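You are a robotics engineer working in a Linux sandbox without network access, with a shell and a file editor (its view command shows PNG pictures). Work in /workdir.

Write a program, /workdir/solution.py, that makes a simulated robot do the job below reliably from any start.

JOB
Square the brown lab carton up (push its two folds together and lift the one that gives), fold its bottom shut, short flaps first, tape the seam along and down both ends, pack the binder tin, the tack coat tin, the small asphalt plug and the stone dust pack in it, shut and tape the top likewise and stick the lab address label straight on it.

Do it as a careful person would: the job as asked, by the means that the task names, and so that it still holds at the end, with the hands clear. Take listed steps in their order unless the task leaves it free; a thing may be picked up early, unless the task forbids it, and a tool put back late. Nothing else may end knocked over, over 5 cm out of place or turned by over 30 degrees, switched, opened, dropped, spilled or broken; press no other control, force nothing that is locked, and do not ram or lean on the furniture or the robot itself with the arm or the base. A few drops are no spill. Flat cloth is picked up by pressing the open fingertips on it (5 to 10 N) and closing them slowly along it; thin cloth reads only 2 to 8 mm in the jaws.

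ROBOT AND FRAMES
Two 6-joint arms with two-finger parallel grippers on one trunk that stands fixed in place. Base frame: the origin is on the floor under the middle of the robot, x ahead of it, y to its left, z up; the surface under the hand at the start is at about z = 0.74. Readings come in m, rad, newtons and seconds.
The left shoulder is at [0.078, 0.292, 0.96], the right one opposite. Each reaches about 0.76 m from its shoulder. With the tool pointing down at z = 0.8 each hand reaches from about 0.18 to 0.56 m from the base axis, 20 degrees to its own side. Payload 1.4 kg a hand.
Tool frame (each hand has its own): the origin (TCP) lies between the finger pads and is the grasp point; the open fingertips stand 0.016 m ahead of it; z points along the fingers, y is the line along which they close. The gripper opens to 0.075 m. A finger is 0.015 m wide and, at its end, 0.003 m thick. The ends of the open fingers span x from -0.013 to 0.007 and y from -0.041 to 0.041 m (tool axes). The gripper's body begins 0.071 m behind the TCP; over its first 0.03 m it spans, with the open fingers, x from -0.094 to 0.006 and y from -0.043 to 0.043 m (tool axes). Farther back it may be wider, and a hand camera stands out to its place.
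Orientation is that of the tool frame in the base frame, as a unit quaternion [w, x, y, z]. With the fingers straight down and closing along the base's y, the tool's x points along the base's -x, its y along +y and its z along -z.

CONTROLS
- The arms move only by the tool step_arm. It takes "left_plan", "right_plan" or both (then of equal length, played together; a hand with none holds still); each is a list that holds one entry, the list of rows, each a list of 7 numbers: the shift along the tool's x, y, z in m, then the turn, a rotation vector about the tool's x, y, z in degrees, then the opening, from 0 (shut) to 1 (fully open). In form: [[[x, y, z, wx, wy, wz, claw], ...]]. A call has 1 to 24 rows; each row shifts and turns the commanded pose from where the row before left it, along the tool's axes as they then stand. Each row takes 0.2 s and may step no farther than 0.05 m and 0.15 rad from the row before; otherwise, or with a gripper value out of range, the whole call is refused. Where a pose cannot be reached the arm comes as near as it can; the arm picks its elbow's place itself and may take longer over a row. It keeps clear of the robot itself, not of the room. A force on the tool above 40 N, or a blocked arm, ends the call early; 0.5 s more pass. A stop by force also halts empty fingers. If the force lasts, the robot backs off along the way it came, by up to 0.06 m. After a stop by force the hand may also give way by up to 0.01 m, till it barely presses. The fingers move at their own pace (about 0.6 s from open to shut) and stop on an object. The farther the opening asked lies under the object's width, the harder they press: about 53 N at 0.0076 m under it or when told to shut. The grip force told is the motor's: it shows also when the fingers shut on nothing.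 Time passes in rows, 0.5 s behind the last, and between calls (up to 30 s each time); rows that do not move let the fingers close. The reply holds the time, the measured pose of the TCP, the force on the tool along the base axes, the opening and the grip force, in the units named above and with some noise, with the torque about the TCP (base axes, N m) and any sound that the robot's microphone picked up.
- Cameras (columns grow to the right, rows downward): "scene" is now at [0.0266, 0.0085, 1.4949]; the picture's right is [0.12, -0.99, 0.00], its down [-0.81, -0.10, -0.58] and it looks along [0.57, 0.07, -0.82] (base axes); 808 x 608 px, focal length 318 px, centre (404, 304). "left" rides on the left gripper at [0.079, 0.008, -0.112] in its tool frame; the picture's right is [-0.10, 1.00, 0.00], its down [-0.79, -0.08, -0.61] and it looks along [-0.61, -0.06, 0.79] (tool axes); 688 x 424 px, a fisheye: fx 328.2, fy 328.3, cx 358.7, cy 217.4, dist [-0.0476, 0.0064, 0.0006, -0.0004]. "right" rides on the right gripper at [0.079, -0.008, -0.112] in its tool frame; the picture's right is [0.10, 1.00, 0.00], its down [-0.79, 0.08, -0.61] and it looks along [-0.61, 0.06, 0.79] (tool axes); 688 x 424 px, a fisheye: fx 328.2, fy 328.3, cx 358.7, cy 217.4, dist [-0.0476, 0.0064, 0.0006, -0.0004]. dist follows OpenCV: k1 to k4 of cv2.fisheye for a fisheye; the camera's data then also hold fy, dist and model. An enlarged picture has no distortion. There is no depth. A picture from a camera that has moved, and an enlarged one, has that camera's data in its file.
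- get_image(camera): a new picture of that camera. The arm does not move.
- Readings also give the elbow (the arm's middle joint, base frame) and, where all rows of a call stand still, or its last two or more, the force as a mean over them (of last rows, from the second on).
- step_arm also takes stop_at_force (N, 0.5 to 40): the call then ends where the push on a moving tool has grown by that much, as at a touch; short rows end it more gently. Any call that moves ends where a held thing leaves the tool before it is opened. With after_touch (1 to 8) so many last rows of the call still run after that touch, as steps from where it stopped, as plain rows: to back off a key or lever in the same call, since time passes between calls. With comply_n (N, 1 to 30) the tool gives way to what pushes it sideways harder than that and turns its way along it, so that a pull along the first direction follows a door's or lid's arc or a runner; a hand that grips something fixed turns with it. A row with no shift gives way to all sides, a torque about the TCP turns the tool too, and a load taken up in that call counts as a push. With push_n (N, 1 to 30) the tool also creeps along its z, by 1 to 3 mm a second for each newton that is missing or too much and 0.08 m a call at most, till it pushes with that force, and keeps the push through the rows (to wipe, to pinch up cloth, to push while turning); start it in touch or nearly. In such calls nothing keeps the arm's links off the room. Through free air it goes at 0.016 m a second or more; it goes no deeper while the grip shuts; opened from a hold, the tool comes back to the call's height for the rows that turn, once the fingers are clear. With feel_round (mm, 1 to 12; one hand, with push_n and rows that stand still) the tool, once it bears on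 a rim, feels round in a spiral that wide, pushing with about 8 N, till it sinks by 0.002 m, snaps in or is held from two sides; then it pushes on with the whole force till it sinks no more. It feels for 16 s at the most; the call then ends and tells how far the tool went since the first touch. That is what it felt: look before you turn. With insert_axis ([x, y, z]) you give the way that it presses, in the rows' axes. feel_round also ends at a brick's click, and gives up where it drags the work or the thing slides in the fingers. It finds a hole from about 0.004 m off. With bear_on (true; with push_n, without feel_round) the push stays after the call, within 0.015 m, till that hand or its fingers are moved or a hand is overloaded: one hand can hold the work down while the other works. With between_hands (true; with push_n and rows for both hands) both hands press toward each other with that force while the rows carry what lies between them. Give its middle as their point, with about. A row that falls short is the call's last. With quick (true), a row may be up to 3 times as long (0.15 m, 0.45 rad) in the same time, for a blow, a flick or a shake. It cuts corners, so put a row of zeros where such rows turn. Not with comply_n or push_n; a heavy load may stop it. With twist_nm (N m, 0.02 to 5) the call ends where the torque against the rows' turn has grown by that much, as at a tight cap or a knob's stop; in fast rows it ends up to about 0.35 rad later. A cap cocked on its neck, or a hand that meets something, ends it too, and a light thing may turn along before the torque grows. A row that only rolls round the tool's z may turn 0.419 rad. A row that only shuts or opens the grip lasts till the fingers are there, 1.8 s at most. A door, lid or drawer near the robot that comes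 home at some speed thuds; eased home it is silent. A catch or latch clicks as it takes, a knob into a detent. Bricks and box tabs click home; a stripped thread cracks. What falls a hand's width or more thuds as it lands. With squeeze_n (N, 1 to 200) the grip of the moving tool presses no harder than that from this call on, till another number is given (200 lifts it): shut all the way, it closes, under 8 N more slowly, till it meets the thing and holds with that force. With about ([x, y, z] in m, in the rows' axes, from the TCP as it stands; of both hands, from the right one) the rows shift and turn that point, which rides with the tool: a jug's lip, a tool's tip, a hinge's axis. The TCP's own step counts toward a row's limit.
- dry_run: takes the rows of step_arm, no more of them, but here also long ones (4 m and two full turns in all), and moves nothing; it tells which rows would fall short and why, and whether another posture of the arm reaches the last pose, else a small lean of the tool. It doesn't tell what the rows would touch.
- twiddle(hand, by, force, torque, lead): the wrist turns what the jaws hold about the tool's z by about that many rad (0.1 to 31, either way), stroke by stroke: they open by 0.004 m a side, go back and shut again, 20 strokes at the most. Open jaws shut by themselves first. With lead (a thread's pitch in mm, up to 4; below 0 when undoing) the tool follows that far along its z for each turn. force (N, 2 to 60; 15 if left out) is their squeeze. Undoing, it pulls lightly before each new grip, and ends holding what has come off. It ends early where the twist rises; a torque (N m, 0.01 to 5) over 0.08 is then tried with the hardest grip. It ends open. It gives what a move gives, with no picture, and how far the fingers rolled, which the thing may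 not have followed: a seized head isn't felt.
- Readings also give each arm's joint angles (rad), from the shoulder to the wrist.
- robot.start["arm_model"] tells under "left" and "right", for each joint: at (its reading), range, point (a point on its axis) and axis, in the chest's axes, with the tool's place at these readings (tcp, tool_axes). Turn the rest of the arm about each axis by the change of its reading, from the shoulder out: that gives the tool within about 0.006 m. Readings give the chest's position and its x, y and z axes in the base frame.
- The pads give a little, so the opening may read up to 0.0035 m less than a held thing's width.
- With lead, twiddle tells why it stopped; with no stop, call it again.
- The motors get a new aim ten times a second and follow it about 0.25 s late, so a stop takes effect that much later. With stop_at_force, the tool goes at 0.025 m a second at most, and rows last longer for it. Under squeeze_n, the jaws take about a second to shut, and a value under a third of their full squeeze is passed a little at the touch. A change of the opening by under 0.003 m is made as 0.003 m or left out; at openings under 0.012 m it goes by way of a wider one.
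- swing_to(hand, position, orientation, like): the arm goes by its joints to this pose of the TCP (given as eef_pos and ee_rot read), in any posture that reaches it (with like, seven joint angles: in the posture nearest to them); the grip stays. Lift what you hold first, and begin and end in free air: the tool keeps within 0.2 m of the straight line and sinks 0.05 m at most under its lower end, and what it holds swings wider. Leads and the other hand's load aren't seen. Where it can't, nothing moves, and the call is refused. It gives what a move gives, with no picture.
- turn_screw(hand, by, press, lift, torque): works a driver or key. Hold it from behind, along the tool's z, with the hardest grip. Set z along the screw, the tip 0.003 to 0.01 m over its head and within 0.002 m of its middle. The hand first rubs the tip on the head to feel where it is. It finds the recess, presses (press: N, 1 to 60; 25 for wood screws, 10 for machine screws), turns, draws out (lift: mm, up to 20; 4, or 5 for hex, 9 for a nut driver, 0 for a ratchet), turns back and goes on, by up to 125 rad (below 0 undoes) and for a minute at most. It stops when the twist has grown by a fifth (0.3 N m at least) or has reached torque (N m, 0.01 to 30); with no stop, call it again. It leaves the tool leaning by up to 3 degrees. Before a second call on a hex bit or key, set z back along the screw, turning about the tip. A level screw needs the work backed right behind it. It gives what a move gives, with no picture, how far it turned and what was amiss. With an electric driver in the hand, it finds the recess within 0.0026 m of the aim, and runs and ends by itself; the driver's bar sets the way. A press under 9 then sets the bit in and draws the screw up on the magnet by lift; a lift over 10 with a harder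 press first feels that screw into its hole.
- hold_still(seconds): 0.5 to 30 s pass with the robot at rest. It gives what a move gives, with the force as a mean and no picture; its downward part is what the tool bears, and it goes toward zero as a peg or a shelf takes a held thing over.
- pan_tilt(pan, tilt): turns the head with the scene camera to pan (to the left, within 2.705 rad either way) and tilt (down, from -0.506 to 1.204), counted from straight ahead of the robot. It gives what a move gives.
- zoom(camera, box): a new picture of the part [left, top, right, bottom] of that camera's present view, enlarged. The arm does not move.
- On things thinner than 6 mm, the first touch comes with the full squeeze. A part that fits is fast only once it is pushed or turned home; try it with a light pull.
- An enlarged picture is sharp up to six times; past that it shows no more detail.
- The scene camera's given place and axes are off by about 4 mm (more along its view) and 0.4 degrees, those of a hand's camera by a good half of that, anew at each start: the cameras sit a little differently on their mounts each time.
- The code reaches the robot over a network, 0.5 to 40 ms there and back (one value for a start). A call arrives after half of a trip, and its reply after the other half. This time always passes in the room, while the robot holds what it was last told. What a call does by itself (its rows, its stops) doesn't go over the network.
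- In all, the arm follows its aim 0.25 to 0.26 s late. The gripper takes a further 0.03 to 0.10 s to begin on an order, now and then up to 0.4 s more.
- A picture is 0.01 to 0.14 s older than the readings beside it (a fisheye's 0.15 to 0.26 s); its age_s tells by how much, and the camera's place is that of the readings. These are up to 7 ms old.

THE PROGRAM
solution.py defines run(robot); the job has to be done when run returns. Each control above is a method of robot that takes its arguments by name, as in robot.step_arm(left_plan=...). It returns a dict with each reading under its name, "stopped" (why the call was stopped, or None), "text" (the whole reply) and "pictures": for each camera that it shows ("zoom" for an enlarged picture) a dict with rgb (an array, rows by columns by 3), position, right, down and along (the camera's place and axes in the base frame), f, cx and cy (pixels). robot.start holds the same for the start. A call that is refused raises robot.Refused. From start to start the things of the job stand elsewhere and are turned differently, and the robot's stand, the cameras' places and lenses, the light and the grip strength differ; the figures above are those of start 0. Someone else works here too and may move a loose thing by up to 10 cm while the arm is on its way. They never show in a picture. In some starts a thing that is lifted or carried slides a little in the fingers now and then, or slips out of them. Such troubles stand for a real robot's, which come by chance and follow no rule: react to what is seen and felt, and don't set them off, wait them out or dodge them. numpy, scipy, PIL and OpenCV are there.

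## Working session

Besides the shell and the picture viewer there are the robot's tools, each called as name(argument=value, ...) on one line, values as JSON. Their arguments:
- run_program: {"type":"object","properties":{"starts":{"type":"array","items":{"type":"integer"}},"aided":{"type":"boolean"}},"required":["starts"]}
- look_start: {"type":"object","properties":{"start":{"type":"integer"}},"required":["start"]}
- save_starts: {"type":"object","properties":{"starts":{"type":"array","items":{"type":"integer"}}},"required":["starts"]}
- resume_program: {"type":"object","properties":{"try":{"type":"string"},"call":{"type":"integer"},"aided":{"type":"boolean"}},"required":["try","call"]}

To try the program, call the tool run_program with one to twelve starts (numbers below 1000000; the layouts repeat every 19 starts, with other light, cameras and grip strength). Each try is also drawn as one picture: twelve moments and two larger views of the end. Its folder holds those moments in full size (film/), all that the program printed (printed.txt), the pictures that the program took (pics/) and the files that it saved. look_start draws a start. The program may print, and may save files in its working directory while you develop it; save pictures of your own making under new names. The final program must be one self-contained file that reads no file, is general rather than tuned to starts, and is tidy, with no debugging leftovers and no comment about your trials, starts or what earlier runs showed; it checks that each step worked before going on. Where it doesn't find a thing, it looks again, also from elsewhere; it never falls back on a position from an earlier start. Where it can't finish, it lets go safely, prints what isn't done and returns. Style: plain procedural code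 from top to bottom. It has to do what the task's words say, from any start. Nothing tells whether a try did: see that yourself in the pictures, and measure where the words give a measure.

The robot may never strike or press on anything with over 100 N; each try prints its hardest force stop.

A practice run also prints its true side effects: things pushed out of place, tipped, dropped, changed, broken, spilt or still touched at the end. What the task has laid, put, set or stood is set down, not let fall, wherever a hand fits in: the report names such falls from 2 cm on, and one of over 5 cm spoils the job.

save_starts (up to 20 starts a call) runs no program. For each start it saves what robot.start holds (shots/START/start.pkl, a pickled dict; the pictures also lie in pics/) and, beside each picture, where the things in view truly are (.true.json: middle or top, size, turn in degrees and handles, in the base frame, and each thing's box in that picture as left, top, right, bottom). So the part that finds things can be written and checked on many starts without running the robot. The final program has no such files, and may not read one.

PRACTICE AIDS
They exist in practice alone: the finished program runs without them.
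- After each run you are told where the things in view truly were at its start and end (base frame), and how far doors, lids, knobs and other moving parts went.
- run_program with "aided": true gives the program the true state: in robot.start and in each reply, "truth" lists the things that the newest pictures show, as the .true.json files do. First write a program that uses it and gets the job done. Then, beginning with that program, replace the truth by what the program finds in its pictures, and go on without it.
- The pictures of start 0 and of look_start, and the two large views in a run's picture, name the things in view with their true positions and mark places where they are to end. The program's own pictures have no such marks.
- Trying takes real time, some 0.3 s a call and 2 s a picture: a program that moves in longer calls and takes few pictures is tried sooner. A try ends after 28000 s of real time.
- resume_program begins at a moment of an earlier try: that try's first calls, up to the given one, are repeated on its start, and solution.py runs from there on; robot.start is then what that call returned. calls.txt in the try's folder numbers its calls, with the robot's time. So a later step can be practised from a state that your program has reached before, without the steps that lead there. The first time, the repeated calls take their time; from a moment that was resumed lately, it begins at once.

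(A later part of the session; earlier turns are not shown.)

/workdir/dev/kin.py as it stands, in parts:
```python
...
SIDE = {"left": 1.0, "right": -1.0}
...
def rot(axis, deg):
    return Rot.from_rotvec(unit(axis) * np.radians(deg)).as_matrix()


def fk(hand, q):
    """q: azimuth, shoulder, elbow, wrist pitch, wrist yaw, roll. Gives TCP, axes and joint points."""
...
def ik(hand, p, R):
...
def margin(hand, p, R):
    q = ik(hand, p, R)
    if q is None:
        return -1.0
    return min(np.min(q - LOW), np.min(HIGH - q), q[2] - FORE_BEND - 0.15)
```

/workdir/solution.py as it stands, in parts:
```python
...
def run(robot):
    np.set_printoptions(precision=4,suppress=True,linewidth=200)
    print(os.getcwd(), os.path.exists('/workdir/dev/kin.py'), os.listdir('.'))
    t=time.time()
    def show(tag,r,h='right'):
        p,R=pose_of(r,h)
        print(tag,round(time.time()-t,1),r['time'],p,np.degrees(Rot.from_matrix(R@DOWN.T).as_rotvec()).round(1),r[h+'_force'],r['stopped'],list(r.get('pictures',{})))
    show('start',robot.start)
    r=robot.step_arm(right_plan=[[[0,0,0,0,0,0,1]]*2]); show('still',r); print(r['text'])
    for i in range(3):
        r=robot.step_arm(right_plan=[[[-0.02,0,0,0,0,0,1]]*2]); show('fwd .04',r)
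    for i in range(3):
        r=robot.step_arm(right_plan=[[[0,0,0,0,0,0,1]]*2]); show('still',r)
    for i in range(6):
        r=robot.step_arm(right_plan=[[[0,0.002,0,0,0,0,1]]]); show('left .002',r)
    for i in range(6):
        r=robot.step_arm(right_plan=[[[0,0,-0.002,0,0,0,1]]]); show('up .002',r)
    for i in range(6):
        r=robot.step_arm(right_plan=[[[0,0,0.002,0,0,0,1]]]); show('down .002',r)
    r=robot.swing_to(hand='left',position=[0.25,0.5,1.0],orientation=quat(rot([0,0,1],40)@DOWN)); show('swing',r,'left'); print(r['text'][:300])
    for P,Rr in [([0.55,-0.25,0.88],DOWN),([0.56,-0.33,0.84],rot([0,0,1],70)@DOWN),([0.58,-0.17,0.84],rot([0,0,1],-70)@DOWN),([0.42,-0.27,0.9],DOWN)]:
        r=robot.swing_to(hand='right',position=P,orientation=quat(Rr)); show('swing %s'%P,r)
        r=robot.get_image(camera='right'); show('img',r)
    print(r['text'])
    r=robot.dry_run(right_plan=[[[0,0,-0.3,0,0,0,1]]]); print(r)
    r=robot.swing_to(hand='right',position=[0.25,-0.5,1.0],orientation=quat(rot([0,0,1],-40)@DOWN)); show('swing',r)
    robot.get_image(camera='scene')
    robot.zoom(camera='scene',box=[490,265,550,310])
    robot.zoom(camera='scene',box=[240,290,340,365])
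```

run_program(starts=[0])

```text
start 0: the program crashed; ended at 21 s after 27 calls; force stops 0; side effects: none; picture: runs/003_start0/film.png
truly, at the start (base frame, m): binder tin middle [0.656, -0.006, 0.758], turned -77.0 degrees; brown lab carton inside top [0.402, 0.124, 0.828], turned -85.0 degrees; tack coat tin middle [0.732, -0.351, 0.758], turned 88.0 degrees; small asphalt plug middle [0.761, -0.268, 0.759], turned -18.0 degrees; stone dust pack middle [0.672, 0.183, 0.757], turned 155.0 degrees; lab address label middle [0.392, 0.354, 0.815], turned -53.0 degrees; brown lab carton left bottom flap middle [0.353, 0.16, 0.749], turned to 0.0 degrees (shut 90.0, open 0.0); brown lab carton front bottom flap middle [0.353, 0.12, 0.742], turned to 0.0 degrees (shut 90.0, open 0.0); brown lab carton left wall middle [0.443, 0.167, 0.749], turned to 2.0 degrees (shut 90.0, open 0.0); label feeder middle [0.413, 0.369, 0.777], turned -53.0 degrees; brown lab carton back bottom flap middle [0.367, -0.05, 0.752], turned to 0.0 degrees (shut 90.0, open 0.0); brown lab carton left top flap middle [0.533, 0.175, 0.749], turned to 0.0 degrees (shut 90.0, open 0.0); brown lab carton front top flap middle [0.54, 0.135, 0.742], turned to 0.0 degrees (shut 90.0, open 0.0); red tape gun middle [0.498, -0.247, 0.769], turned 6.0 degrees; brown lab carton back wall middle [0.46, -0.042, 0.752], turned to 178.0 degrees (shut 90.0, open 0.0); brown lab carton right bottom flap middle [0.374, -0.089, 0.745], turned to -0.0 degrees (shut 90.0, open 0.0)
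truly, at the end (base frame, m): binder tin middle [0.656, -0.006, 0.758], turned -77.0 degrees; brown lab carton inside top [0.402, 0.124, 0.828], turned -85.0 degrees; tack coat tin middle [0.732, -0.351, 0.758], turned 88.0 degrees; small asphalt plug middle [0.761, -0.268, 0.759], turned -18.0 degrees; stone dust pack middle [0.672, 0.183, 0.757], turned 155.0 degrees; lab address label middle [0.392, 0.354, 0.815], turned -53.0 degrees; red tape gun middle [0.498, -0.247, 0.769], turned 6.0 degrees; label feeder middle [0.413, 0.369, 0.777], turned -53.0 degrees; brown lab carton right bottom flap middle [0.374, -0.089, 0.745], turned to -0.0 degrees (shut 90.0, open 0.0); brown lab carton right wall middle [0.464, -0.082, 0.745], turned to 2.0 degrees (shut 90.0, open 0.0); brown lab carton left bottom flap middle [0.353, 0.16, 0.749], turned to 0.0 degrees (shut 90.0, open 0.0); brown lab carton back bottom flap middle [0.367, -0.05, 0.752], turned to 0.0 degrees (shut 90.0, open 0.0); brown lab carton back wall middle [0.46, -0.042, 0.752], turned to 178.0 degrees (shut 90.0, open 0.0)
truly, parts that move: brown lab carton left bottom flap turns from 90 (shut) to 0 (open) degrees: 0 at the start, 0 to 0 on the way, 0 at the end; brown lab carton front bottom flap turns from 90 (shut) to 0 (open) degrees: 0 at the start, 0 to 0 on the way, 0 at the end; brown lab carton left wall turns from 90 (shut) to 0 (open) degrees: 2 at the start, 2 to 2 on the way, 2 at the end; brown lab carton back bottom flap turns from 90 (shut) to 0 (open) degrees: 0 at the start, 0 to 0 on the way, 0 at the end; brown lab carton left top flap turns from 90 (shut) to 0 (open) degrees: 0 at the start, 0 to 0 on the way, 0 at the end; brown lab carton front top flap turns from 90 (shut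) to 0 (open) degrees: 0 at the start, 0 to 0 on the way, 0 at the end; brown lab carton back wall turns from 90 (shut) to 0 (open) degrees: 178 at the start, 178 to 178 on the way, 178 at the end; brown lab carton right bottom flap turns from 90 (shut) to 0 (open) degrees: -0 at the start, -0 to -0 on the way, -0 at the end
-0.5, -0.9, 0.0] None []
left .002 4.5 8.0 [ 0.3968 -0.4371  0.9754] [-0.6 -0.3  0. ] [2.2, -1.2, 1.1] None []
left .002 4.8 8.7 [ 0.3968 -0.4343  0.9745] [-0.5 -0.1  0. ] [8.2, -3.8, 2.1] None []
left .002 5.2 9.5 [ 0.3966 -0.4328  0.9736] [-0.5  0.1  0. ] [2.1, -1.3, 0.6] None []
left .002 5.6 10.2 [ 0.3967 -0.4322  0.9735] [-0.5  0.2  0. ] [2.2, -0.4, 1.0] None []
left .002 6.0 10.9 [ 0.3965 -0.4287  0.9728] [-0.5  0.5  0. ] [2.7, -1.4, 0.7] None []
up .002 6.6 11.7 [ 0.3957 -0.4288  0.9739] [-0.5  0.5  0. ] [1.8, -1.0, -0.3] None []
up .002 7.0 12.4 [ 0.3959 -0.4287  0.9755] [-0.5  0.5  0. ] [-0.8, -0.1, -1.0] None []
up .002 7.4 13.1 [ 0.3959 -0.4287  0.9772] [-0.3  0.3  0. ] [0.3, -0.2, 0.0] None []
up .002 7.8 13.9 [ 0.3956 -0.4286  0.9797] [-0.3  0.3  0. ] [-0.1, 1.2, -0.9] None []
up .002 8.1 14.6 [ 0.3953 -0.428   0.9815] [-0.3  0.3  0. ] [-0.8, 0.1, -1.8] None []
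up .002 8.5 15.3 [ 0.3955 -0.4282  0.9843] [-0.3  0.2  0. ] [-1.6, -0.2, -1.0] None []
down .002 8.9 16.1 [ 0.3963 -0.4284  0.9842] [-0.5  0.1  0. ] [-0.5, 0.4, -0.3] None []
down .002 10.3 16.8 [ 0.3961 -0.4285  0.983 ] [-0.5  0.1  0. ] [1.1, -0.8, 0.7] None []
down .002 10.7 17.5 [ 0.3963 -0.4285  0.9805] [-0.5  0.1  0. ] [2.1, -0.5, 2.6] None []
down .002 11.0 18.3 [ 0.3958 -0.4285  0.9775] [-0.5  0.3  0. ] [2.1, 0.0, 1.2] None []
down .002 11.4 19.0 [ 0.3959 -0.4284  0.9753] [-0.5  0.3  0. ] [2.5, -1.6, 1.0] None []
down .002 11.8 19.7 [ 0.3961 -0.4282  0.9729] [-0.5  0.3  0. ] [7.2, -3.0, 2.7] None []
swing 12.6 21.2 [0.2507 0.5012 0.9999] [ 0.2 -0.5 40.1] [2.4, 2.0, 1.3] None []
time: 21.2
left_eef_pos: [0.2507, 0.5012, 0.9999]
left_ee_rot: [0.004, -0.343, 0.939, 0.002]
left_force: [2.4, 2.0, 1.3]
left_wrist_torque: [0.04, 0.07, 0.07]
left_grip_width: 0.075
left_grasp_force: 0.0
left_joint angles: [-0.796, 0.182, 0.0, 1.548, 1.403, 1.573, -0.094]
left_elbow: [0.107, 0.3481,
Traceback (most recent call last):
  File "solution.py", line 91, in run
    r=robot.swing_to(hand='right',position=P,orientation=quat(Rr)); show('swing %s'%P,r)
Refused: it found no way there; nothing moved
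```

```bash
cd /workdir; head -32 runs/003_start0/printed.txt | cut -c1-260; cat runs/003_start0/calls.txt | tail -4; python3 - <<'EOF'
import sys; sys.path.insert(0,'/workdir/dev')
from kin import *
DOWN=np.diag([-1.0,1,-1])
for P,Rr in [([0.55,-0.25,0.88],DOWN),([0.5,-0.25,0.88],DOWN),([0.53,-0.25,0.8],DOWN)]:
    print(ik('right',P,Rr))
EOF
```

```text
/workdir/runs/003_start0 True ['.link', 'solution.py', 'printed.txt', 'pics']
start 0.0 0.0 [ 0.2759 -0.4406  0.9747] [-0.7  0.  -0.1] [-0.1, 0.4, -0.6] None ['scene', 'right', 'left']
still 0.5 1.0 [ 0.276  -0.4406  0.9747] [-0.7  0.  -0.1] [0.1, 0.3, 0.1] None []
time: 1.0
left_eef_pos: [0.2793, 0.1836, 1.0061]
left_ee_rot: [0.0, 0.002, 1.0, 0.003]
left_force: [0.3, 0.2, 0.9]
left_mean force: [0.11, 0.08, -0.1]
left_wrist_torque: [-0.01, -0.01, 0.0]
left_grip_width: 0.075
left_grasp_force: 0.1
left_joint angles: [0.419, 0.065, 0.0, 1.655, 1.424, 1.574, 0.417]
left_elbow: [0.094, 0.285, 1.2228]
right_eef_pos: [0.276, -0.4406, 0.9747]
right_ee_rot: [0.0, 0.001, 1.0, -0.006]
right_force: [0.1, 0.3, 0.1]
right_mean force: [-0.32, 0.15, -0.06]
right_wrist_torque: [0.0, 0.01, 0.03]
right_grip_width: 0.075
right_grasp_force: 0.2
right_joint angles: [-0.49, 0.084, 0.0, 1.758, 1.293, 1.581, -0.489]
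right_elbow: [0.0971, -0.32, 1.2231]
right joints allow a turn about the tool's z of: [2.618, -1.571]
chest position: [0.0, 0.0001, 0.96]
chest axes: [[1.0, 0.0, 0.0], [0.0, 1.0, 0.0], [0.0, 0.0, 1.0]]
head pan, tilt: [0.117, 0.956]
fwd .04 1.0 1.9 [ 0.3154 -0.4405  0.9746] [-0.8 -0.3 -0.1] [-7.3, 2.9, -3.4] None []
fwd .04 1.5 2.8 [ 0.3547 -0.4395  0.9745] [-0.7 -0.2  0. ] [-7.8, 3.0, -3.3] None []
fwd .04 2.0 3.8 [ 0.3962 -0.4394  0.9758] [-0.6 -0.3 -0.1] [-8.2, 3.3, -3.7] None []
still 2.5 4.7 [ 0.3965 -0.4396  0.9758] [-0.7 -0.5 -0.1] [-2.6, 1.6, -1.0] None []
still 3.0 5.6 [ 0.3965 -0.4396  0.9759] [-0.7 -0.5 -0.1] [-2.8, 1.1, -1.2] None []
still 3.7 6.5 [ 0.3966 -0.4396  0.9759] [-0.7 -0.5 -0.1] [-3.3, -0.2, -1.4] None []
23 18.3 s step_arm
24 19.0 s step_arm
25 19.7 s step_arm
26 21.2 s swing_to
None
[0.10294062 0.94867826 0.83689803 1.35601636 0.         0.10294062]
[0.09697116 1.18882785 0.69426958 1.25849523 0.         0.09697116]
```

```bash
cd /workdir/dev; cat > lib.py <<'EOF'
import time, pickle, os, sys
import numpy as np
from kin import *
from PIL import Image
np.set_printoptions(precision=4,suppress=True,linewidth=220)
DOWN=np.diag([-1.0,1,-1])
X,Y,Z=np.eye(3)
ST={}
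def pose(h):
    r=ST['r']; w,x,y,z=r[h+'_ee_rot']
    return np.array(r[h+'_eef_pos']),Rot.from_quat([x,y,z,w]).as_matrix()
def quat(R):
    x,y,z,w=Rot.from_matrix(R).as_quat(); return [w,x,y,z]
def rv(R): return Rot.from_matrix(R).as_rotvec()
def begin(robot):
    ST.update(robot=robot,r=robot.start,cmd={},claw={},t0=time.time(),n=0,truth={})
    for h in SIDE:
        ST['cmd'][h]=pose(h); w=robot.start[h+'_grip_width']
        ST['claw'][h]=0.0 if robot.start[h+'_grasp_force']>3 else min(1.0,w/0.075)
    note(robot.start)
def note(r):
    for t in r.get('truth',[]) or []: ST['truth'][t['name']]=t
def call(name,**kw):
    r=getattr(ST['robot'],name)(**kw); ST['n']+=1; note(r)
    if 'left_eef_pos' in r: ST['r']=r
    return r
def tool(az=0,pitch=0,roll=0,yaw=0):
    """tool down, pitched forward by pitch, heading az, rolled about own z"""
    return rot(Z,az)@rot(Y,-pitch)@DOWN@rot(X,-yaw)@rot(Z,roll)
def play(paths,**kw):
    """paths: hand -> list of (p,R,claw) one per row"""
    n=len(next(iter(paths.values()))); r=None
    for i in range(0,n,24):
        args={}
        for h,path in paths.items():
            p,R=ST['cmd'][h]; rows=[]
            for p1,R1,c in path[i:i+24]:
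                rows.append([*map(float,R.T@(p1-p)),*map(float,np.degrees(rv(R.T@R1))),float(c)]); p,R=p1,R1
            args[h+'_plan']=[rows]; ST['cmd'][h]=(p,R); ST['claw'][h]=c
        r=call('step_arm',**args,**kw)
        if r['stopped']:
            for h in paths: ST['cmd'][h]=pose(h)
            break
    return r
def between(a,b,s):
    return a[0]+(b[0]-a[0])*s, a[1]@Rot.from_rotvec(rv(a[1].T@b[1])*s).as_matrix()
def nrows(a,b,step,turn): return max(1,int(np.ceil(max(np.linalg.norm(b[0]-a[0])/step,np.linalg.norm(rv(a[1].T@b[1]))/turn)-1e-6)))
def move2(goals,step=0.03,turn=0.12,claw=None,**kw):
    """goals: hand -> list of (p,R) waypoints, equal length"""
    paths={h:[] for h in goals}; cur={h:ST['cmd'][h] for h in goals}
    for k in range(len(next(iter(goals.values())))):
        nxt={h:(np.array(g[k][0],float) if g[k][0] is not None else cur[h][0], g[k][1] if g[k][1] is not None else cur[h][1]) for h,g in goals.items()}
        n=max(nrows(cur[h],nxt[h],step,turn) for h in goals)
        for h in goals:
            c=ST['claw'][h] if claw is None else (claw.get(h,ST['claw'][h]) if isinstance(claw,dict) else claw)
            paths[h]+=[(*between(cur[h],nxt[h],(i+1)/n),c) for i in range(n)]
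        cur=nxt
    return play(paths,**kw)
def move(h,p=None,R=None,**kw): return move2({h:[(p,R)]},**kw)
def shift(h,d,**kw): return move(h,ST['cmd'][h][0]+np.array(d,float),None,**kw)
def grip(h,c,n=1,**kw): return play({h:[(*ST['cmd'][h],c)]*n},**kw)
def jpath(h,a,b,step=0.04,turn=0.13):
    qa,qb=ik(h,*a),ik(h,*b)
    assert qb is not None, ('unreachable',h,b[0])
    if margin(h,*b)<0: print('  !! limit',h,b[0],qb)
    n=1
    while True:
        P=[a]+[fk(h,qa+(qb-qa)*(i+1)/n)[:2] for i in range(n)]
        if all(nrows(P[i],P[i+1],step,turn)==1 for i in range(n)): return P[1:]
        n+=1
def travel2(goals,claw=None,**kw):
    paths={}
    for h,ws in goals.items():
        cur=ST['cmd'][h]; P=[]
        for p,R in ws:
            b=(np.array(p,float),R); P+=jpath(h,cur,b,**kw); cur=b
        c=ST['claw'][h] if claw is None else (claw.get(h,ST['claw'][h]) if isinstance(claw,dict) else claw)
        paths[h]=[(p,R,c) for p,R in P]
    n=max(map(len,paths.values()))
    return play({h:P+[P[-1]]*(n-len(P)) for h,P in paths.items()})
def travel(h,p,R,**kw): return travel2({h:[(p,R)]},**kw)
def show(tag,*hs):
    r=ST['r']; s=f"[{ST['n']}] {tag} t={r['time']} rt={time.time()-ST['t0']:.0f}"
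    for h in hs:
        p,R=pose(h); pc,Rc=ST['cmd'][h]
        s+=f" | {h[0]} p={p} e={((p-pc)*1000).round(1)} er={np.degrees(rv(R@Rc.T)).round(1)} F={r[h+'_force']} w={r[h+'_grip_width']}"
    snd=[l for l in r['text'].split('\n') if 'sound' in l or 'heard' in l or 'short' in l]
    print(s,r['stopped'] or '',*snd,flush=True)
def snap(name,cam='scene',box=None):
    r=call('zoom',camera=cam,box=[float(b) for b in box]) if box is not None else call('get_image',camera=cam)
    pic=r['pictures']['zoom' if box is not None else cam]
    if name:
        Image.fromarray(pic['rgb']).save(name+'.png'); pickle.dump(dict(pic,state={k:v for k,v in ST['r'].items() if k not in('pictures','text')},truth=r.get('truth')),open(name+'.pkl','wb'))
    if box is None: ST['cam_'+cam]=pic
    return pic
def project(pic,P):
    d=np.asarray(P,float)-pic['position']; x,y,z=d@pic['right'],d@pic['down'],d@pic['along']
    if pic.get('model')=='fisheye':
        r=np.hypot(x,y)+1e-12; th=np.arctan2(r,z); k=pic['dist']
        td=th*(1+k[0]*th**2+k[1]*th**4+k[2]*th**6+k[3]*th**8)
        return np.stack([pic['cx']+pic['f']*td*x/r,pic['cy']+pic.get('fy',pic['f'])*td*y/r],-1)
    return np.stack([pic['cx']+pic['f']*x/z,pic['cy']+pic['f']*y/z],-1)
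def ray(pic,uv):
    uv=np.asarray(uv,float); x=(uv[...,0]-pic['cx'])/pic['f']; y=(uv[...,1]-pic['cy'])/pic.get('fy',pic['f']); z=np.ones_like(x)
    if pic.get('model')=='fisheye':
        td=np.hypot(x,y)+1e-12; th=td.copy(); k=pic['dist']
        for _ in range(8): th=td/(1+k[0]*th**2+k[1]*th**4+k[2]*th**6+k[3]*th**8)
        x,y,z=x/td*np.sin(th),y/td*np.sin(th),np.cos(th)
    d=x[...,None]*pic['right']+y[...,None]*pic['down']+z[...,None]*pic['along']
    return d/np.linalg.norm(d,axis=-1,keepdims=True)
def on_level(pic,uv,z):
    d=ray(pic,uv); return pic['position']+d*((z-pic['position'][2])/d[...,2])[...,None]
def snap_at(name,P,half):
    """zoomed scene picture round a point"""
    pic=ST.get('cam_scene') or ST['robot'].start['pictures'].get('scene') or snap(None)
    ST['cam_scene']=pic
    u,v=project(pic,P); w=half*pic['f']/((np.array(P)-pic['position'])@pic['along'])
    return snap(name,'scene',[max(0,u-w*1.33),max(0,v-w),min(808,u+w*1.33),min(608,v+w)])
def angles():
    return ' '.join(f"{n[17:].replace(' ','_')}={t['now']:.0f}" for n,t in sorted(ST['truth'].items()) if 'now' in t)
EOF
cat > /workdir/dev/use.sh <<'EOF'
#!/bin/bash
# make solution.py a thin wrapper round a dev script
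{ echo "import sys; sys.path.insert(0,'/workdir/dev')"; cat /workdir/dev/$1; } > /workdir/solution.py
EOF
chmod +x use.sh
cat > sheet.py <<'EOF'
import sys,glob
from PIL import Image,ImageDraw
def sheet(files,out,cols=2,w=700):
    ims=[Image.open(f).convert('RGB') for f in files]
    ims=[i.resize((w,int(i.height*w/i.width)),Image.LANCZOS) for i in ims]
    rows=[ims[i:i+cols] for i in range(0,len(ims),cols)]
    W=Image.new('RGB',(w*cols,sum(max(i.height for i in r) for r in rows))); y=0;k=0
    for r in rows:
        for j,i in enumerate(r):
            ImageDraw.Draw(i).text((3,3),files[k].split('/')[-1][:-4],fill=(255,255,0)); W.paste(i,(j*w,y)); k+=1
        y+=max(i.height for i in r)
    W.save(out)
if __name__=='__main__':
    sheet(sys.argv[3:],'/tmp/s.png',int(sys.argv[1]),int(sys.argv[2]))
EOF
cat > e2.py <<'EOF'
from lib import *
def run(robot):
    begin(robot)
    travel('left',[0.25,0.5,1.0],tool(40)); show('l','left')
    for i,(P,R) in enumerate([([0.55,-0.22,0.90],tool(0,20)),([0.62,-0.25,0.86],tool(0,25)),([0.58,-0.31,0.85],tool(0,20,-80)),([0.60,-0.17,0.85],tool(10,25,80)),([0.42,-0.27,0.87],tool(0,0))]):
        travel('right',P,R); show('r','right')
        pic=snap(f'w{i}','right')
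        u,v=project(pic,[0.625,-0.24,0.77] if i<4 else [0.45,-0.25,0.77]); print(u,v)
        try: snap(f'z{i}','right',[max(0,u-110),max(0,v-70),min(688,u+110),min(424,v+70)])
        except Exception as e: print(e)
    travel('right',[0.25,-0.5,1.0],tool(-40)); show('r','right')
    snap('s'); snap_at('gun',[0.61,-0.24,0.77],0.07); snap_at('feeder',[0.41,0.36,0.79],0.1)
    travel('left',[0.36,0.37,0.93],tool(10)); snap('l0','left')
    travel('left',[0.27,0.27,0.86],tool(37,30)); snap('l1','left')
EOF
./use.sh e2.py
```

```text
(no output)
```

run_program(starts=[0], aided=true)

```text
start 0: the program ran to its end; ended at 26 s after 24 calls; force stops 0; side effects: none; picture: runs/004_start0/film.png
truly, at the start (base frame, m): binder tin middle [0.656, -0.006, 0.758], turned -77.0 degrees; brown lab carton inside top [0.402, 0.124, 0.828], turned -85.0 degrees; tack coat tin middle [0.732, -0.351, 0.758], turned 88.0 degrees; small asphalt plug middle [0.761, -0.268, 0.759], turned -18.0 degrees; stone dust pack middle [0.672, 0.183, 0.757], turned 155.0 degrees; lab address label middle [0.392, 0.354, 0.815], turned -53.0 degrees; brown lab carton left bottom flap middle [0.353, 0.16, 0.749], turned to 0.0 degrees (shut 90.0, open 0.0); brown lab carton front bottom flap middle [0.353, 0.12, 0.742], turned to 0.0 degrees (shut 90.0, open 0.0); brown lab carton left wall middle [0.443, 0.167, 0.749], turned to 2.0 degrees (shut 90.0, open 0.0); label feeder middle [0.413, 0.369, 0.777], turned -53.0 degrees; brown lab carton back bottom flap middle [0.367, -0.05, 0.752], turned to 0.0 degrees (shut 90.0, open 0.0); brown lab carton left top flap middle [0.533, 0.175, 0.749], turned to 0.0 degrees (shut 90.0, open 0.0); brown lab carton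 front top flap middle [0.54, 0.135, 0.742], turned to 0.0 degrees (shut 90.0, open 0.0); red tape gun middle [0.498, -0.247, 0.769], turned 6.0 degrees; brown lab carton back wall middle [0.46, -0.042, 0.752], turned to 178.0 degrees (shut 90.0, open 0.0); brown lab carton right bottom flap middle [0.374, -0.089, 0.745], turned to -0.0 degrees (shut 90.0, open 0.0)
truly, at the end (base frame, m): brown lab carton middle [0.446, 0.127, 0.742], turned -85.0 degrees; binder tin middle [0.656, -0.006, 0.758], turned -77.0 degrees; brown lab carton inside top [0.402, 0.124, 0.828], turned -85.0 degrees; tack coat tin middle [0.732, -0.351, 0.758], turned 88.0 degrees; small asphalt plug middle [0.761, -0.268, 0.759], turned -18.0 degrees; stone dust pack middle [0.672, 0.183, 0.757], turned 155.0 degrees; lab address label middle [0.392, 0.354, 0.815], turned -53.0 degrees; brown lab carton left bottom flap middle [0.353, 0.16, 0.749], turned to 0.0 degrees (shut 90.0, open 0.0); label feeder middle [0.413, 0.369, 0.777], turned -53.0 degrees; brown lab carton front bottom flap middle [0.353, 0.12, 0.742], turned to 0.0 degrees (shut 90.0, open 0.0); brown lab carton left wall middle [0.443, 0.167, 0.749], turned to 2.0 degrees (shut 90.0, open 0.0); brown lab carton left top flap middle [0.533, 0.175, 0.749], turned to 0.0 degrees (shut 90.0, open 0.0); brown lab carton front top flap middle [0.54, 0.135, 0.742], turned to 0.0 degrees (shut 90.0, open 0.0); brown lab carton back bottom flap middle [0.367, -0.05, 0.752], turned to 0.0 degrees (shut 90.0, open 0.0); brown lab carton back wall middle [0.46, -0.042, 0.752], turned to 178.0 degrees (shut 90.0, open 0.0); brown lab carton right bottom flap middle [0.374, -0.089, 0.745], turned to -0.0 degrees (shut 90.0, open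 0.0)
truly, parts that move: brown lab carton left bottom flap turns from 90 (shut) to 0 (open) degrees: 0 at the start, 0 to 0 on the way, 0 at the end; brown lab carton front bottom flap turns from 90 (shut) to 0 (open) degrees: 0 at the start, 0 to 0 on the way, 0 at the end; brown lab carton left wall turns from 90 (shut) to 0 (open) degrees: 2 at the start, 2 to 2 on the way, 2 at the end; brown lab carton back bottom flap turns from 90 (shut) to 0 (open) degrees: 0 at the start, 0 to 0 on the way, 0 at the end; brown lab carton left top flap turns from 90 (shut) to 0 (open) degrees: 0 at the start, 0 to 0 on the way, 0 at the end; brown lab carton front top flap turns from 90 (shut) to 0 (open) degrees: 0 at the start, 0 to 0 on the way, 0 at the end; brown lab carton back wall turns from 90 (shut) to 0 (open) degrees: 178 at the start, 178 to 178 on the way, 178 at the end; brown lab carton right bottom flap turns from 90 (shut) to 0 (open) degrees: -0 at the start, -0 to -0 on the way, -0 at the end
[1] l t=2.5 rt=2 | l p=[0.2481 0.4981 1.0017] e=[-1.9 -1.9  1.7] er=[-0.1  0.3  0.1] F=[-5.5, -4.8, -4.4] w=0.075 
[2] r t=5.2 rt=3 | r p=[ 0.5506 -0.2201  0.9011] e=[ 0.6 -0.1  1.1] er=[ 0.2 -0.1  0.3] F=[-11.7, -2.6, -3.1] w=0.075 
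330.68085056157855 124.5391276529876
[5] r t=6.9 rt=8 | r p=[ 0.6205 -0.2484  0.8633] e=[0.5 1.6 3.3] er=[ 0.2 -0.2 -0.1] F=[-15.2, -1.3, -2.2] w=0.075 
376.35590508348133 75.51401469931983
[8] r t=10.1 rt=12 | r p=[ 0.58   -0.3087  0.8465] e=[-0.   1.3 -3.5] er=[-0.   0.4 -0.2] F=[13.0, 1.8, -0.7] w=0.075 
343.60729919063806 212.2753732154584
[11] r t=15.5 rt=17 | r p=[ 0.6006 -0.1709  0.8506] e=[ 0.6 -0.9  0.6] er=[-0.1 -0.3  0.1] F=[10.7, 0.3, -0.7] w=0.075 
301.6729693260998 213.1463676437845
[14] r t=18.7 rt=22 | r p=[ 0.4211 -0.2694  0.8682] e=[ 1.1  0.6 -1.8] er=[ 0.1  0.1 -0.1] F=[7.8, 1.1, -0.8] w=0.075 
380.5681915573265 160.56276071216567
[17] r t=21.6 rt=25 | r p=[ 0.2526 -0.5002  1.0005] e=[ 2.6 -0.2  0.5] er=[ 0.   0.  -0.1] F=[-0.7, 0.0, -0.6] w=0.075
```

```bash
cd /workdir/runs/004_start0; python3 ../../dev/sheet.py 3 560 z0.png z1.png z2.png z3.png z4.png gun.png feeder.png l0.png l1.png w0.png w2.png w4.png
```

```text
(no output)
```

View /tmp/s.png

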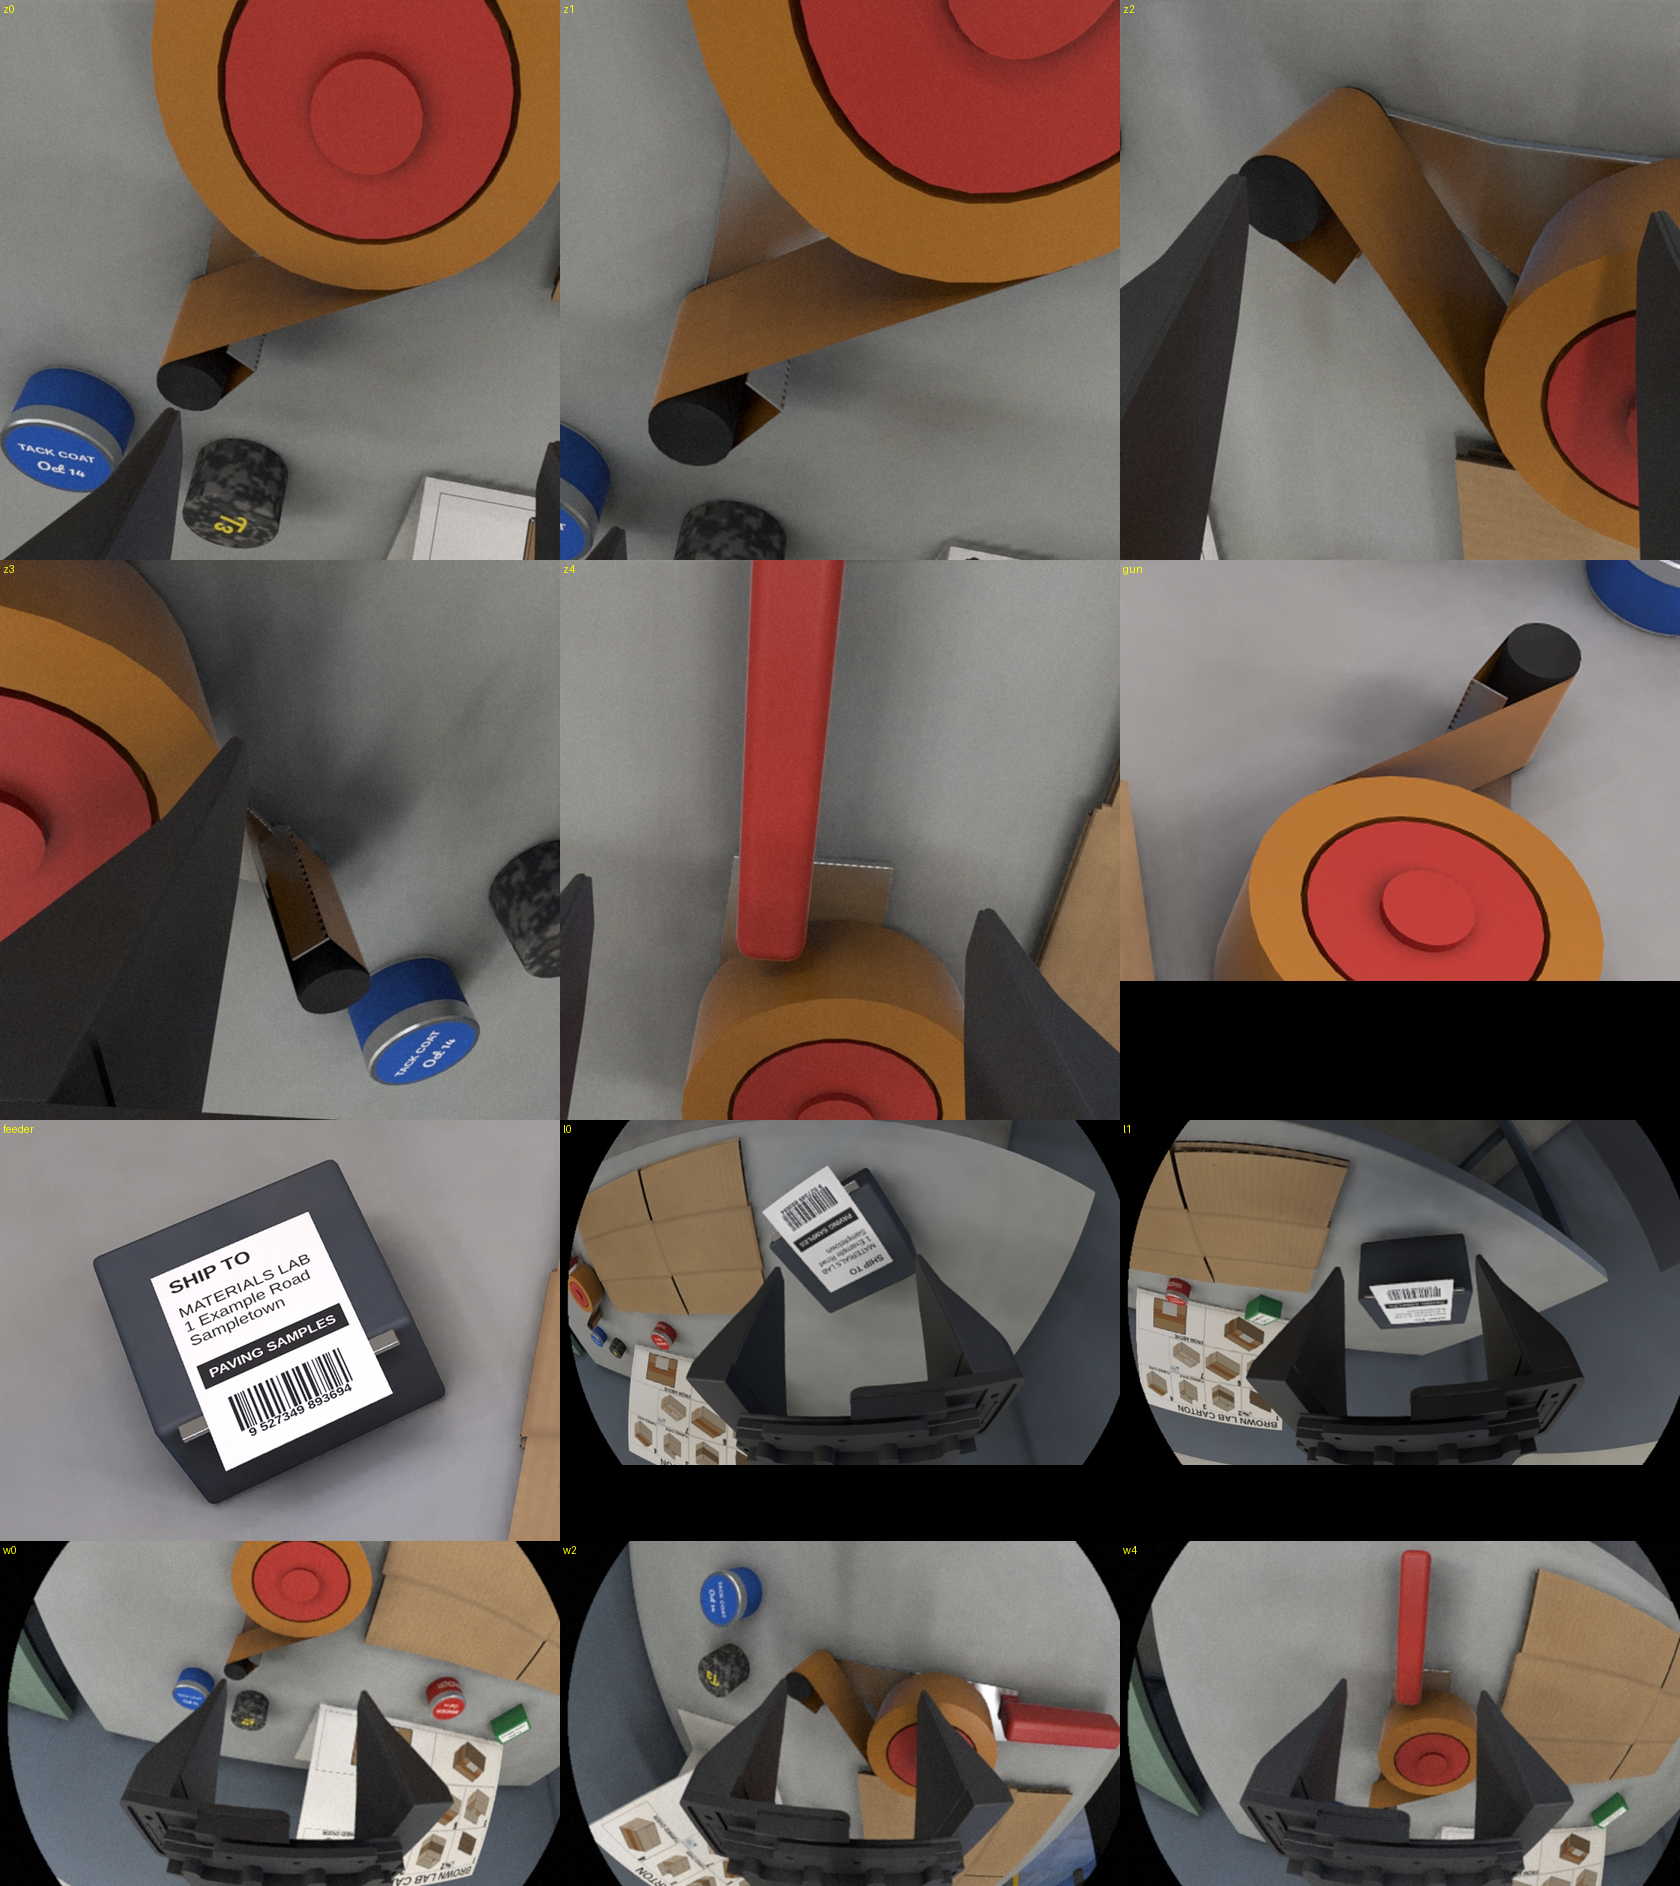

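```bash
cd /workdir/dev; cat > rect.py <<'EOF'
from lib import *
import json,cv2
def load(f):
    if f.endswith('.pkl'): return pickle.load(open(f,'rb'))
    d=json.load(open(f[:-4]+'.json')); d={k:(np.array(v) if isinstance(v,list) else v) for k,v in d.items()}
    d['rgb']=np.array(Image.open(f).convert('RGB')); return d
def rectify(pic,o,ex,ey,xr,yr,res=0.0005,grid=0.02):
    xs=np.arange(xr[0],xr[1],res); ys=np.arange(yr[1],yr[0],-res)
    P=np.array(o)+xs[None,:,None]*np.array(ex)+ys[:,None,None]*np.array(ey)
    uv=project(pic,P).astype(np.float32)-0.5
    im=cv2.remap(pic['rgb'],uv[...,0],uv[...,1],cv2.INTER_LINEAR).copy()
    if grid:
        ov=im.copy()
        for g in np.arange(np.ceil(xr[0]/grid),xr[1]/grid):
            u=int(round((g*grid-xr[0])/res)); cv2.line(ov,(u,0),(u,len(ys)),(0,255,255),1); cv2.putText(im,'%d'%round(g*grid*1000),(u+2,12),0,0.4,(255,255,0)); cv2.putText(ov,'%d'%round(g*grid*1000),(u+2,12),0,0.4,(255,255,0))
        for g in np.arange(np.ceil(yr[0]/grid),yr[1]/grid):
            v=int(round((yr[1]-g*grid)/res)); cv2.line(ov,(0,v),(len(xs),v),(0,255,255),1); cv2.putText(im,'%d'%round(g*grid*1000),(2,v-2),0,0.4,(255,255,0)); cv2.putText(ov,'%d'%round(g*grid*1000),(2,v-2),0,0.4,(255,255,0))
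        im=cv2.addWeighted(im,0.7,ov,0.3,0)
    return im
EOF
python3 - <<'EOF'
from rect import *
pic=load('/workdir/runs/002_start0/pics/006_zoom.png')
a=np.radians(6); ex=[np.cos(a),np.sin(a),0]; ey=[-np.sin(a),np.cos(a),0]
A=rectify(pic,[0.498,-0.247,0.797],ex,ey,(-0.18,0.18),(-0.08,0.08),0.0003)
pic=load('/workdir/runs/002_start0/pics/008_zoom.png')
a=np.radians(-85); ex=[np.cos(a),np.sin(a),0]; ey=[-np.sin(a),np.cos(a),0]
B=rectify(pic,[0.446,0.127,0.752],ex,ey,(-0.16,0.32),(-0.16,0.16),0.0004)
Image.fromarray(np.vstack([A[:,:1200],B[:,:1200]])).save('/tmp/s.png')
EOF
```

```text
(no output)
```

View /tmp/s.png

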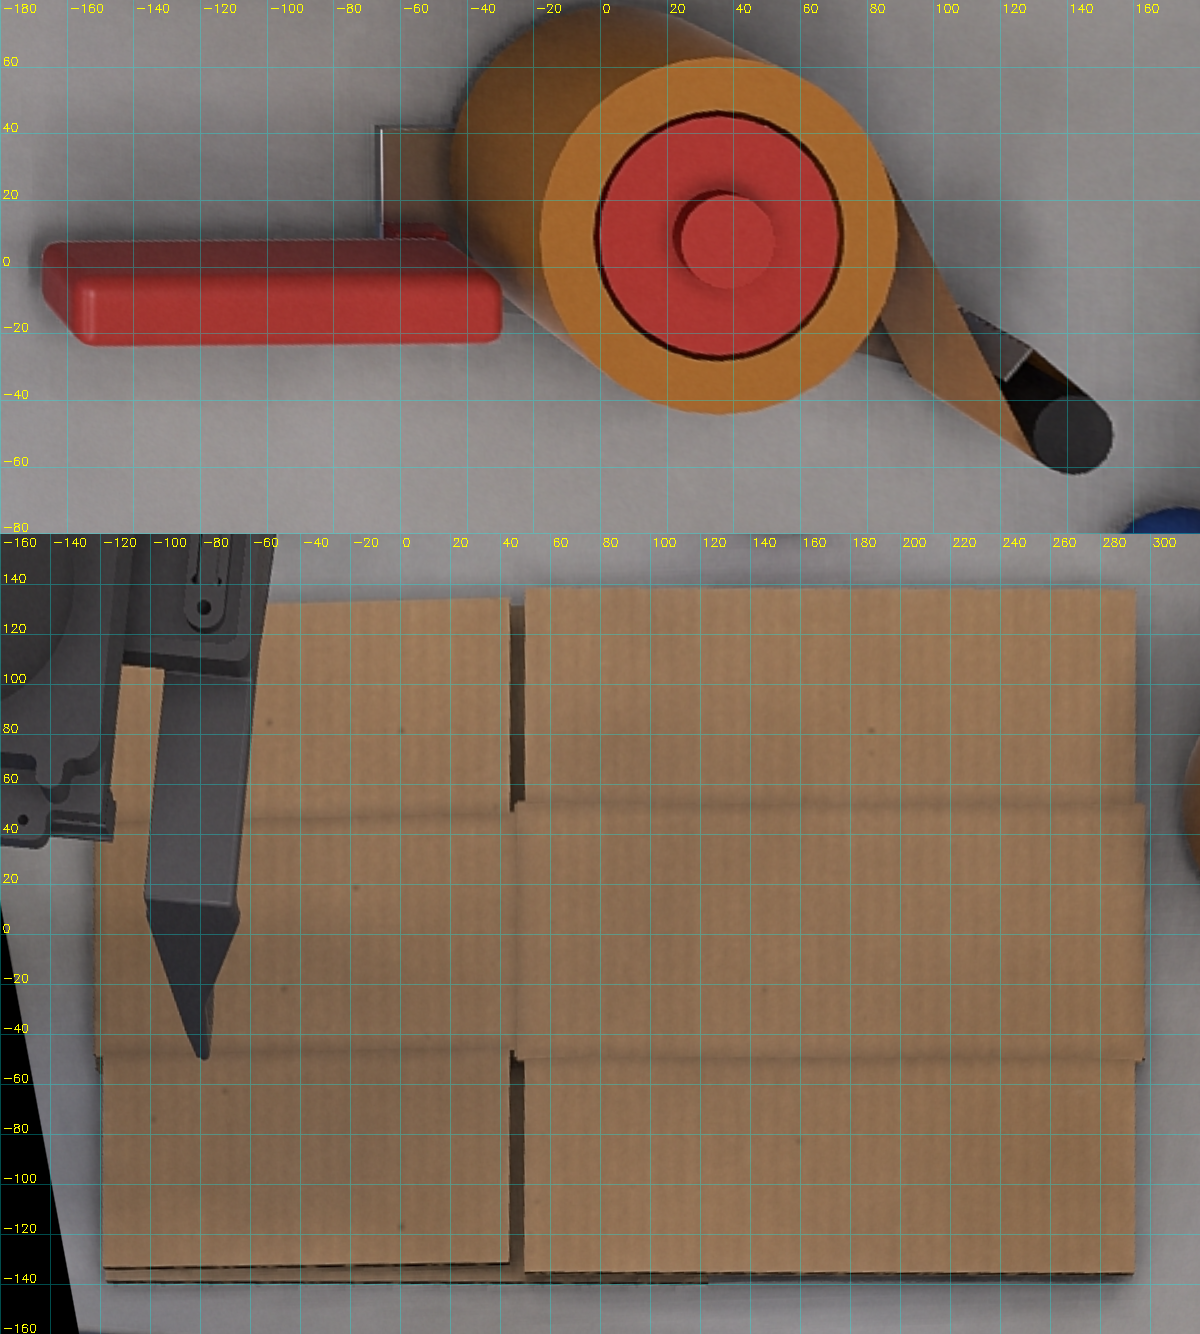

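```bash
cd /workdir/dev; cat > e3.py <<'EOF'
from lib import *
def run(robot):
    begin(robot)
    T=ST['truth']
    travel2({'left':[([0.25,0.5,1.0],tool(40))],'right':[([0.42,-0.08,0.95],tool(60,75,0))]})
    snap('s')
    snap_at('g0',[0.38,-0.16,0.98],0.13)
    travel('right',[0.42,-0.08,0.95],tool(60,75,90)); snap_at('g1',[0.38,-0.16,0.98],0.13)
    travel('right',[0.42,-0.08,0.95],tool(60,75,-90),claw=0); snap_at('g2',[0.38,-0.16,0.98],0.13)
    # carton frame
    c=np.array([0.446,0.127,0.74]); a=np.radians(-85.3); u=np.array([np.cos(a),np.sin(a),0]); 
    Lf=c-0.127*u; H=c+0.125*u
    travel2({'left':[(Lf-0.02*u+[0,0,0.1],tool(4.7))],'right':[(H+0.19*u+[0,0,0.12],tool(4.7))]},claw=0)
    show('above','left','right')
    for h in('left','right'):
        shift(h,[0,0,-0.06 if h=='left' else -0.08]); show('low',h)
        shift(h,[0,0,-0.04],step=0.004,stop_at_force=8); show('touch',h)
        shift(h,[0,0,0.002]); show('up',h)
    snap_at('t0',c+0.085*u,0.22)
    snap('t0l','left'); snap('t0r','right')
EOF
./use.sh e3.py
```

```text
(no output)
```

run_program(starts=[0], aided=true)

```text
start 0: the program ran to its end; ended at 27 s after 18 calls; force stops 0; side effects: none; picture: runs/005_start0/film.png
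truly, at the start (base frame, m): binder tin middle [0.656, -0.006, 0.758], turned -77.0 degrees; brown lab carton inside top [0.402, 0.124, 0.828], turned -85.0 degrees; tack coat tin middle [0.732, -0.351, 0.758], turned 88.0 degrees; small asphalt plug middle [0.761, -0.268, 0.759], turned -18.0 degrees; stone dust pack middle [0.672, 0.183, 0.757], turned 155.0 degrees; lab address label middle [0.392, 0.354, 0.815], turned -53.0 degrees; brown lab carton left bottom flap middle [0.353, 0.16, 0.749], turned to 0.0 degrees (shut 90.0, open 0.0); brown lab carton front bottom flap middle [0.353, 0.12, 0.742], turned to 0.0 degrees (shut 90.0, open 0.0); brown lab carton left wall middle [0.443, 0.167, 0.749], turned to 2.0 degrees (shut 90.0, open 0.0); label feeder middle [0.413, 0.369, 0.777], turned -53.0 degrees; brown lab carton back bottom flap middle [0.367, -0.05, 0.752], turned to 0.0 degrees (shut 90.0, open 0.0); brown lab carton left top flap middle [0.533, 0.175, 0.749], turned to 0.0 degrees (shut 90.0, open 0.0); brown lab carton front top flap middle [0.54, 0.135, 0.742], turned to 0.0 degrees (shut 90.0, open 0.0); red tape gun middle [0.498, -0.247, 0.769], turned 6.0 degrees; brown lab carton back wall middle [0.46, -0.042, 0.752], turned to 178.0 degrees (shut 90.0, open 0.0); brown lab carton right bottom flap middle [0.374, -0.089, 0.745], turned to -0.0 degrees (shut 90.0, open 0.0)
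truly, at the end (base frame, m): brown lab carton middle [0.446, 0.127, 0.742], turned -85.0 degrees; binder tin middle [0.656, -0.006, 0.758], turned -77.0 degrees; brown lab carton inside top [0.402, 0.124, 0.828], turned -85.0 degrees; tack coat tin middle [0.732, -0.351, 0.758], turned 88.0 degrees; small asphalt plug middle [0.761, -0.268, 0.759], turned -18.0 degrees; stone dust pack middle [0.672, 0.183, 0.757], turned 155.0 degrees; lab address label middle [0.392, 0.354, 0.815], turned -53.0 degrees; red tape gun middle [0.498, -0.247, 0.769], turned 6.0 degrees; label feeder middle [0.413, 0.369, 0.777], turned -53.0 degrees; brown lab carton left wall middle [0.443, 0.167, 0.749], turned to 2.0 degrees (shut 90.0, open 0.0); brown lab carton right wall middle [0.464, -0.082, 0.745], turned to 2.0 degrees (shut 90.0, open 0.0); brown lab carton left bottom flap middle [0.353, 0.16, 0.749], turned to 0.0 degrees (shut 90.0, open 0.0); brown lab carton left top flap middle [0.533, 0.175, 0.749], turned to 0.0 degrees (shut 90.0, open 0.0); brown lab carton right bottom flap middle [0.374, -0.089, 0.745], turned to -0.0 degrees (shut 90.0, open 0.0); brown lab carton back wall middle [0.46, -0.042, 0.752], turned to 178.0 degrees (shut 90.0, open 0.0); brown lab carton front bottom flap middle [0.353, 0.12, 0.742], turned to 0.0 degrees (shut 90.0, open 0.0)
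truly, parts that move: brown lab carton left bottom flap turns from 90 (shut) to 0 (open) degrees: 0 at the start, 0 to 0 on the way, 0 at the end; brown lab carton front bottom flap turns from 90 (shut) to 0 (open) degrees: 0 at the start, 0 to 0 on the way, 0 at the end; brown lab carton left wall turns from 90 (shut) to 0 (open) degrees: 2 at the start, 2 to 2 on the way, 2 at the end; brown lab carton back bottom flap turns from 90 (shut) to 0 (open) degrees: 0 at the start, 0 to 0 on the way, 0 at the end; brown lab carton left top flap turns from 90 (shut) to 0 (open) degrees: 0 at the start, 0 to 0 on the way, 0 at the end; brown lab carton front top flap turns from 90 (shut) to 0 (open) degrees: 0 at the start, 0 to 0 on the way, 0 at the end; brown lab carton back wall turns from 90 (shut) to 0 (open) degrees: 178 at the start, 178 to 178 on the way, 178 at the end; brown lab carton right bottom flap turns from 90 (shut) to 0 (open) degrees: -0 at the start, -0 to -0 on the way, -0 at the end
[9] above t=19.3 rt=16 | l p=[0.4332 0.2724 0.8425] e=[-0.8 -1.1  2.5] er=[-0.3  0.1 -0.3] F=[-2.5, 1.1, -0.6] w=0.0 | r p=[ 0.4719 -0.1858  0.8617] e=[0.1 1.1 1.7] er=[ 0.1 -0.3  0.5] F=[-8.1, -1.4, -1.2] w=0.0 
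[10] low t=20.2 rt=17 | l p=[0.4357 0.2732 0.7827] e=[ 1.7 -0.3  2.7] er=[-0.2 -0.2 -0.1] F=[-0.4, -1.3, 1.5] w=0.0 
[11] touch t=22.7 rt=18 | l p=[0.4339 0.2735 0.7558] e=[0. 0. 0.] er=[0. 0. 0.] F=[-0.5, 0.1, 0.6] w=0.0 stopped in row 10 (left hand): the force on the tool changed by as much as was asked; the commanded pose now lies on the row's line, as far along as the tool got
[12] up t=23.4 rt=19 | l p=[0.4338 0.2739 0.7562] e=[-0.1  0.4 -1.6] er=[0.  0.  0.1] F=[5.1, -1.6, -3.0] w=0.0 
[13] low t=24.6 rt=20 | r p=[ 0.4743 -0.1855  0.7852] e=[2.5 1.4 5.2] er=[ 0.4 -0.7  0.5] F=[-0.1, 1.1, 1.4] w=0.0 
[14] touch t=26.0 rt=21 | r p=[ 0.4713 -0.1827  0.7824] e=[0. 0. 0.] er=[0. 0. 0.] F=[-10.5, -2.6, 0.8] w=0.0 stopped in row 5 (right hand): the force on the tool changed by as much as was asked; the commanded pose now lies on the row's line, as far along as the tool got
[15] up t=26.7 rt=21 | r p=[ 0.4724 -0.1842  0.7827] e=[ 1.1 -1.5 -1.7] er=[ 0.  -0.1 -0.2] F=[1.0, 0.0, 0.2] w=0.0
```

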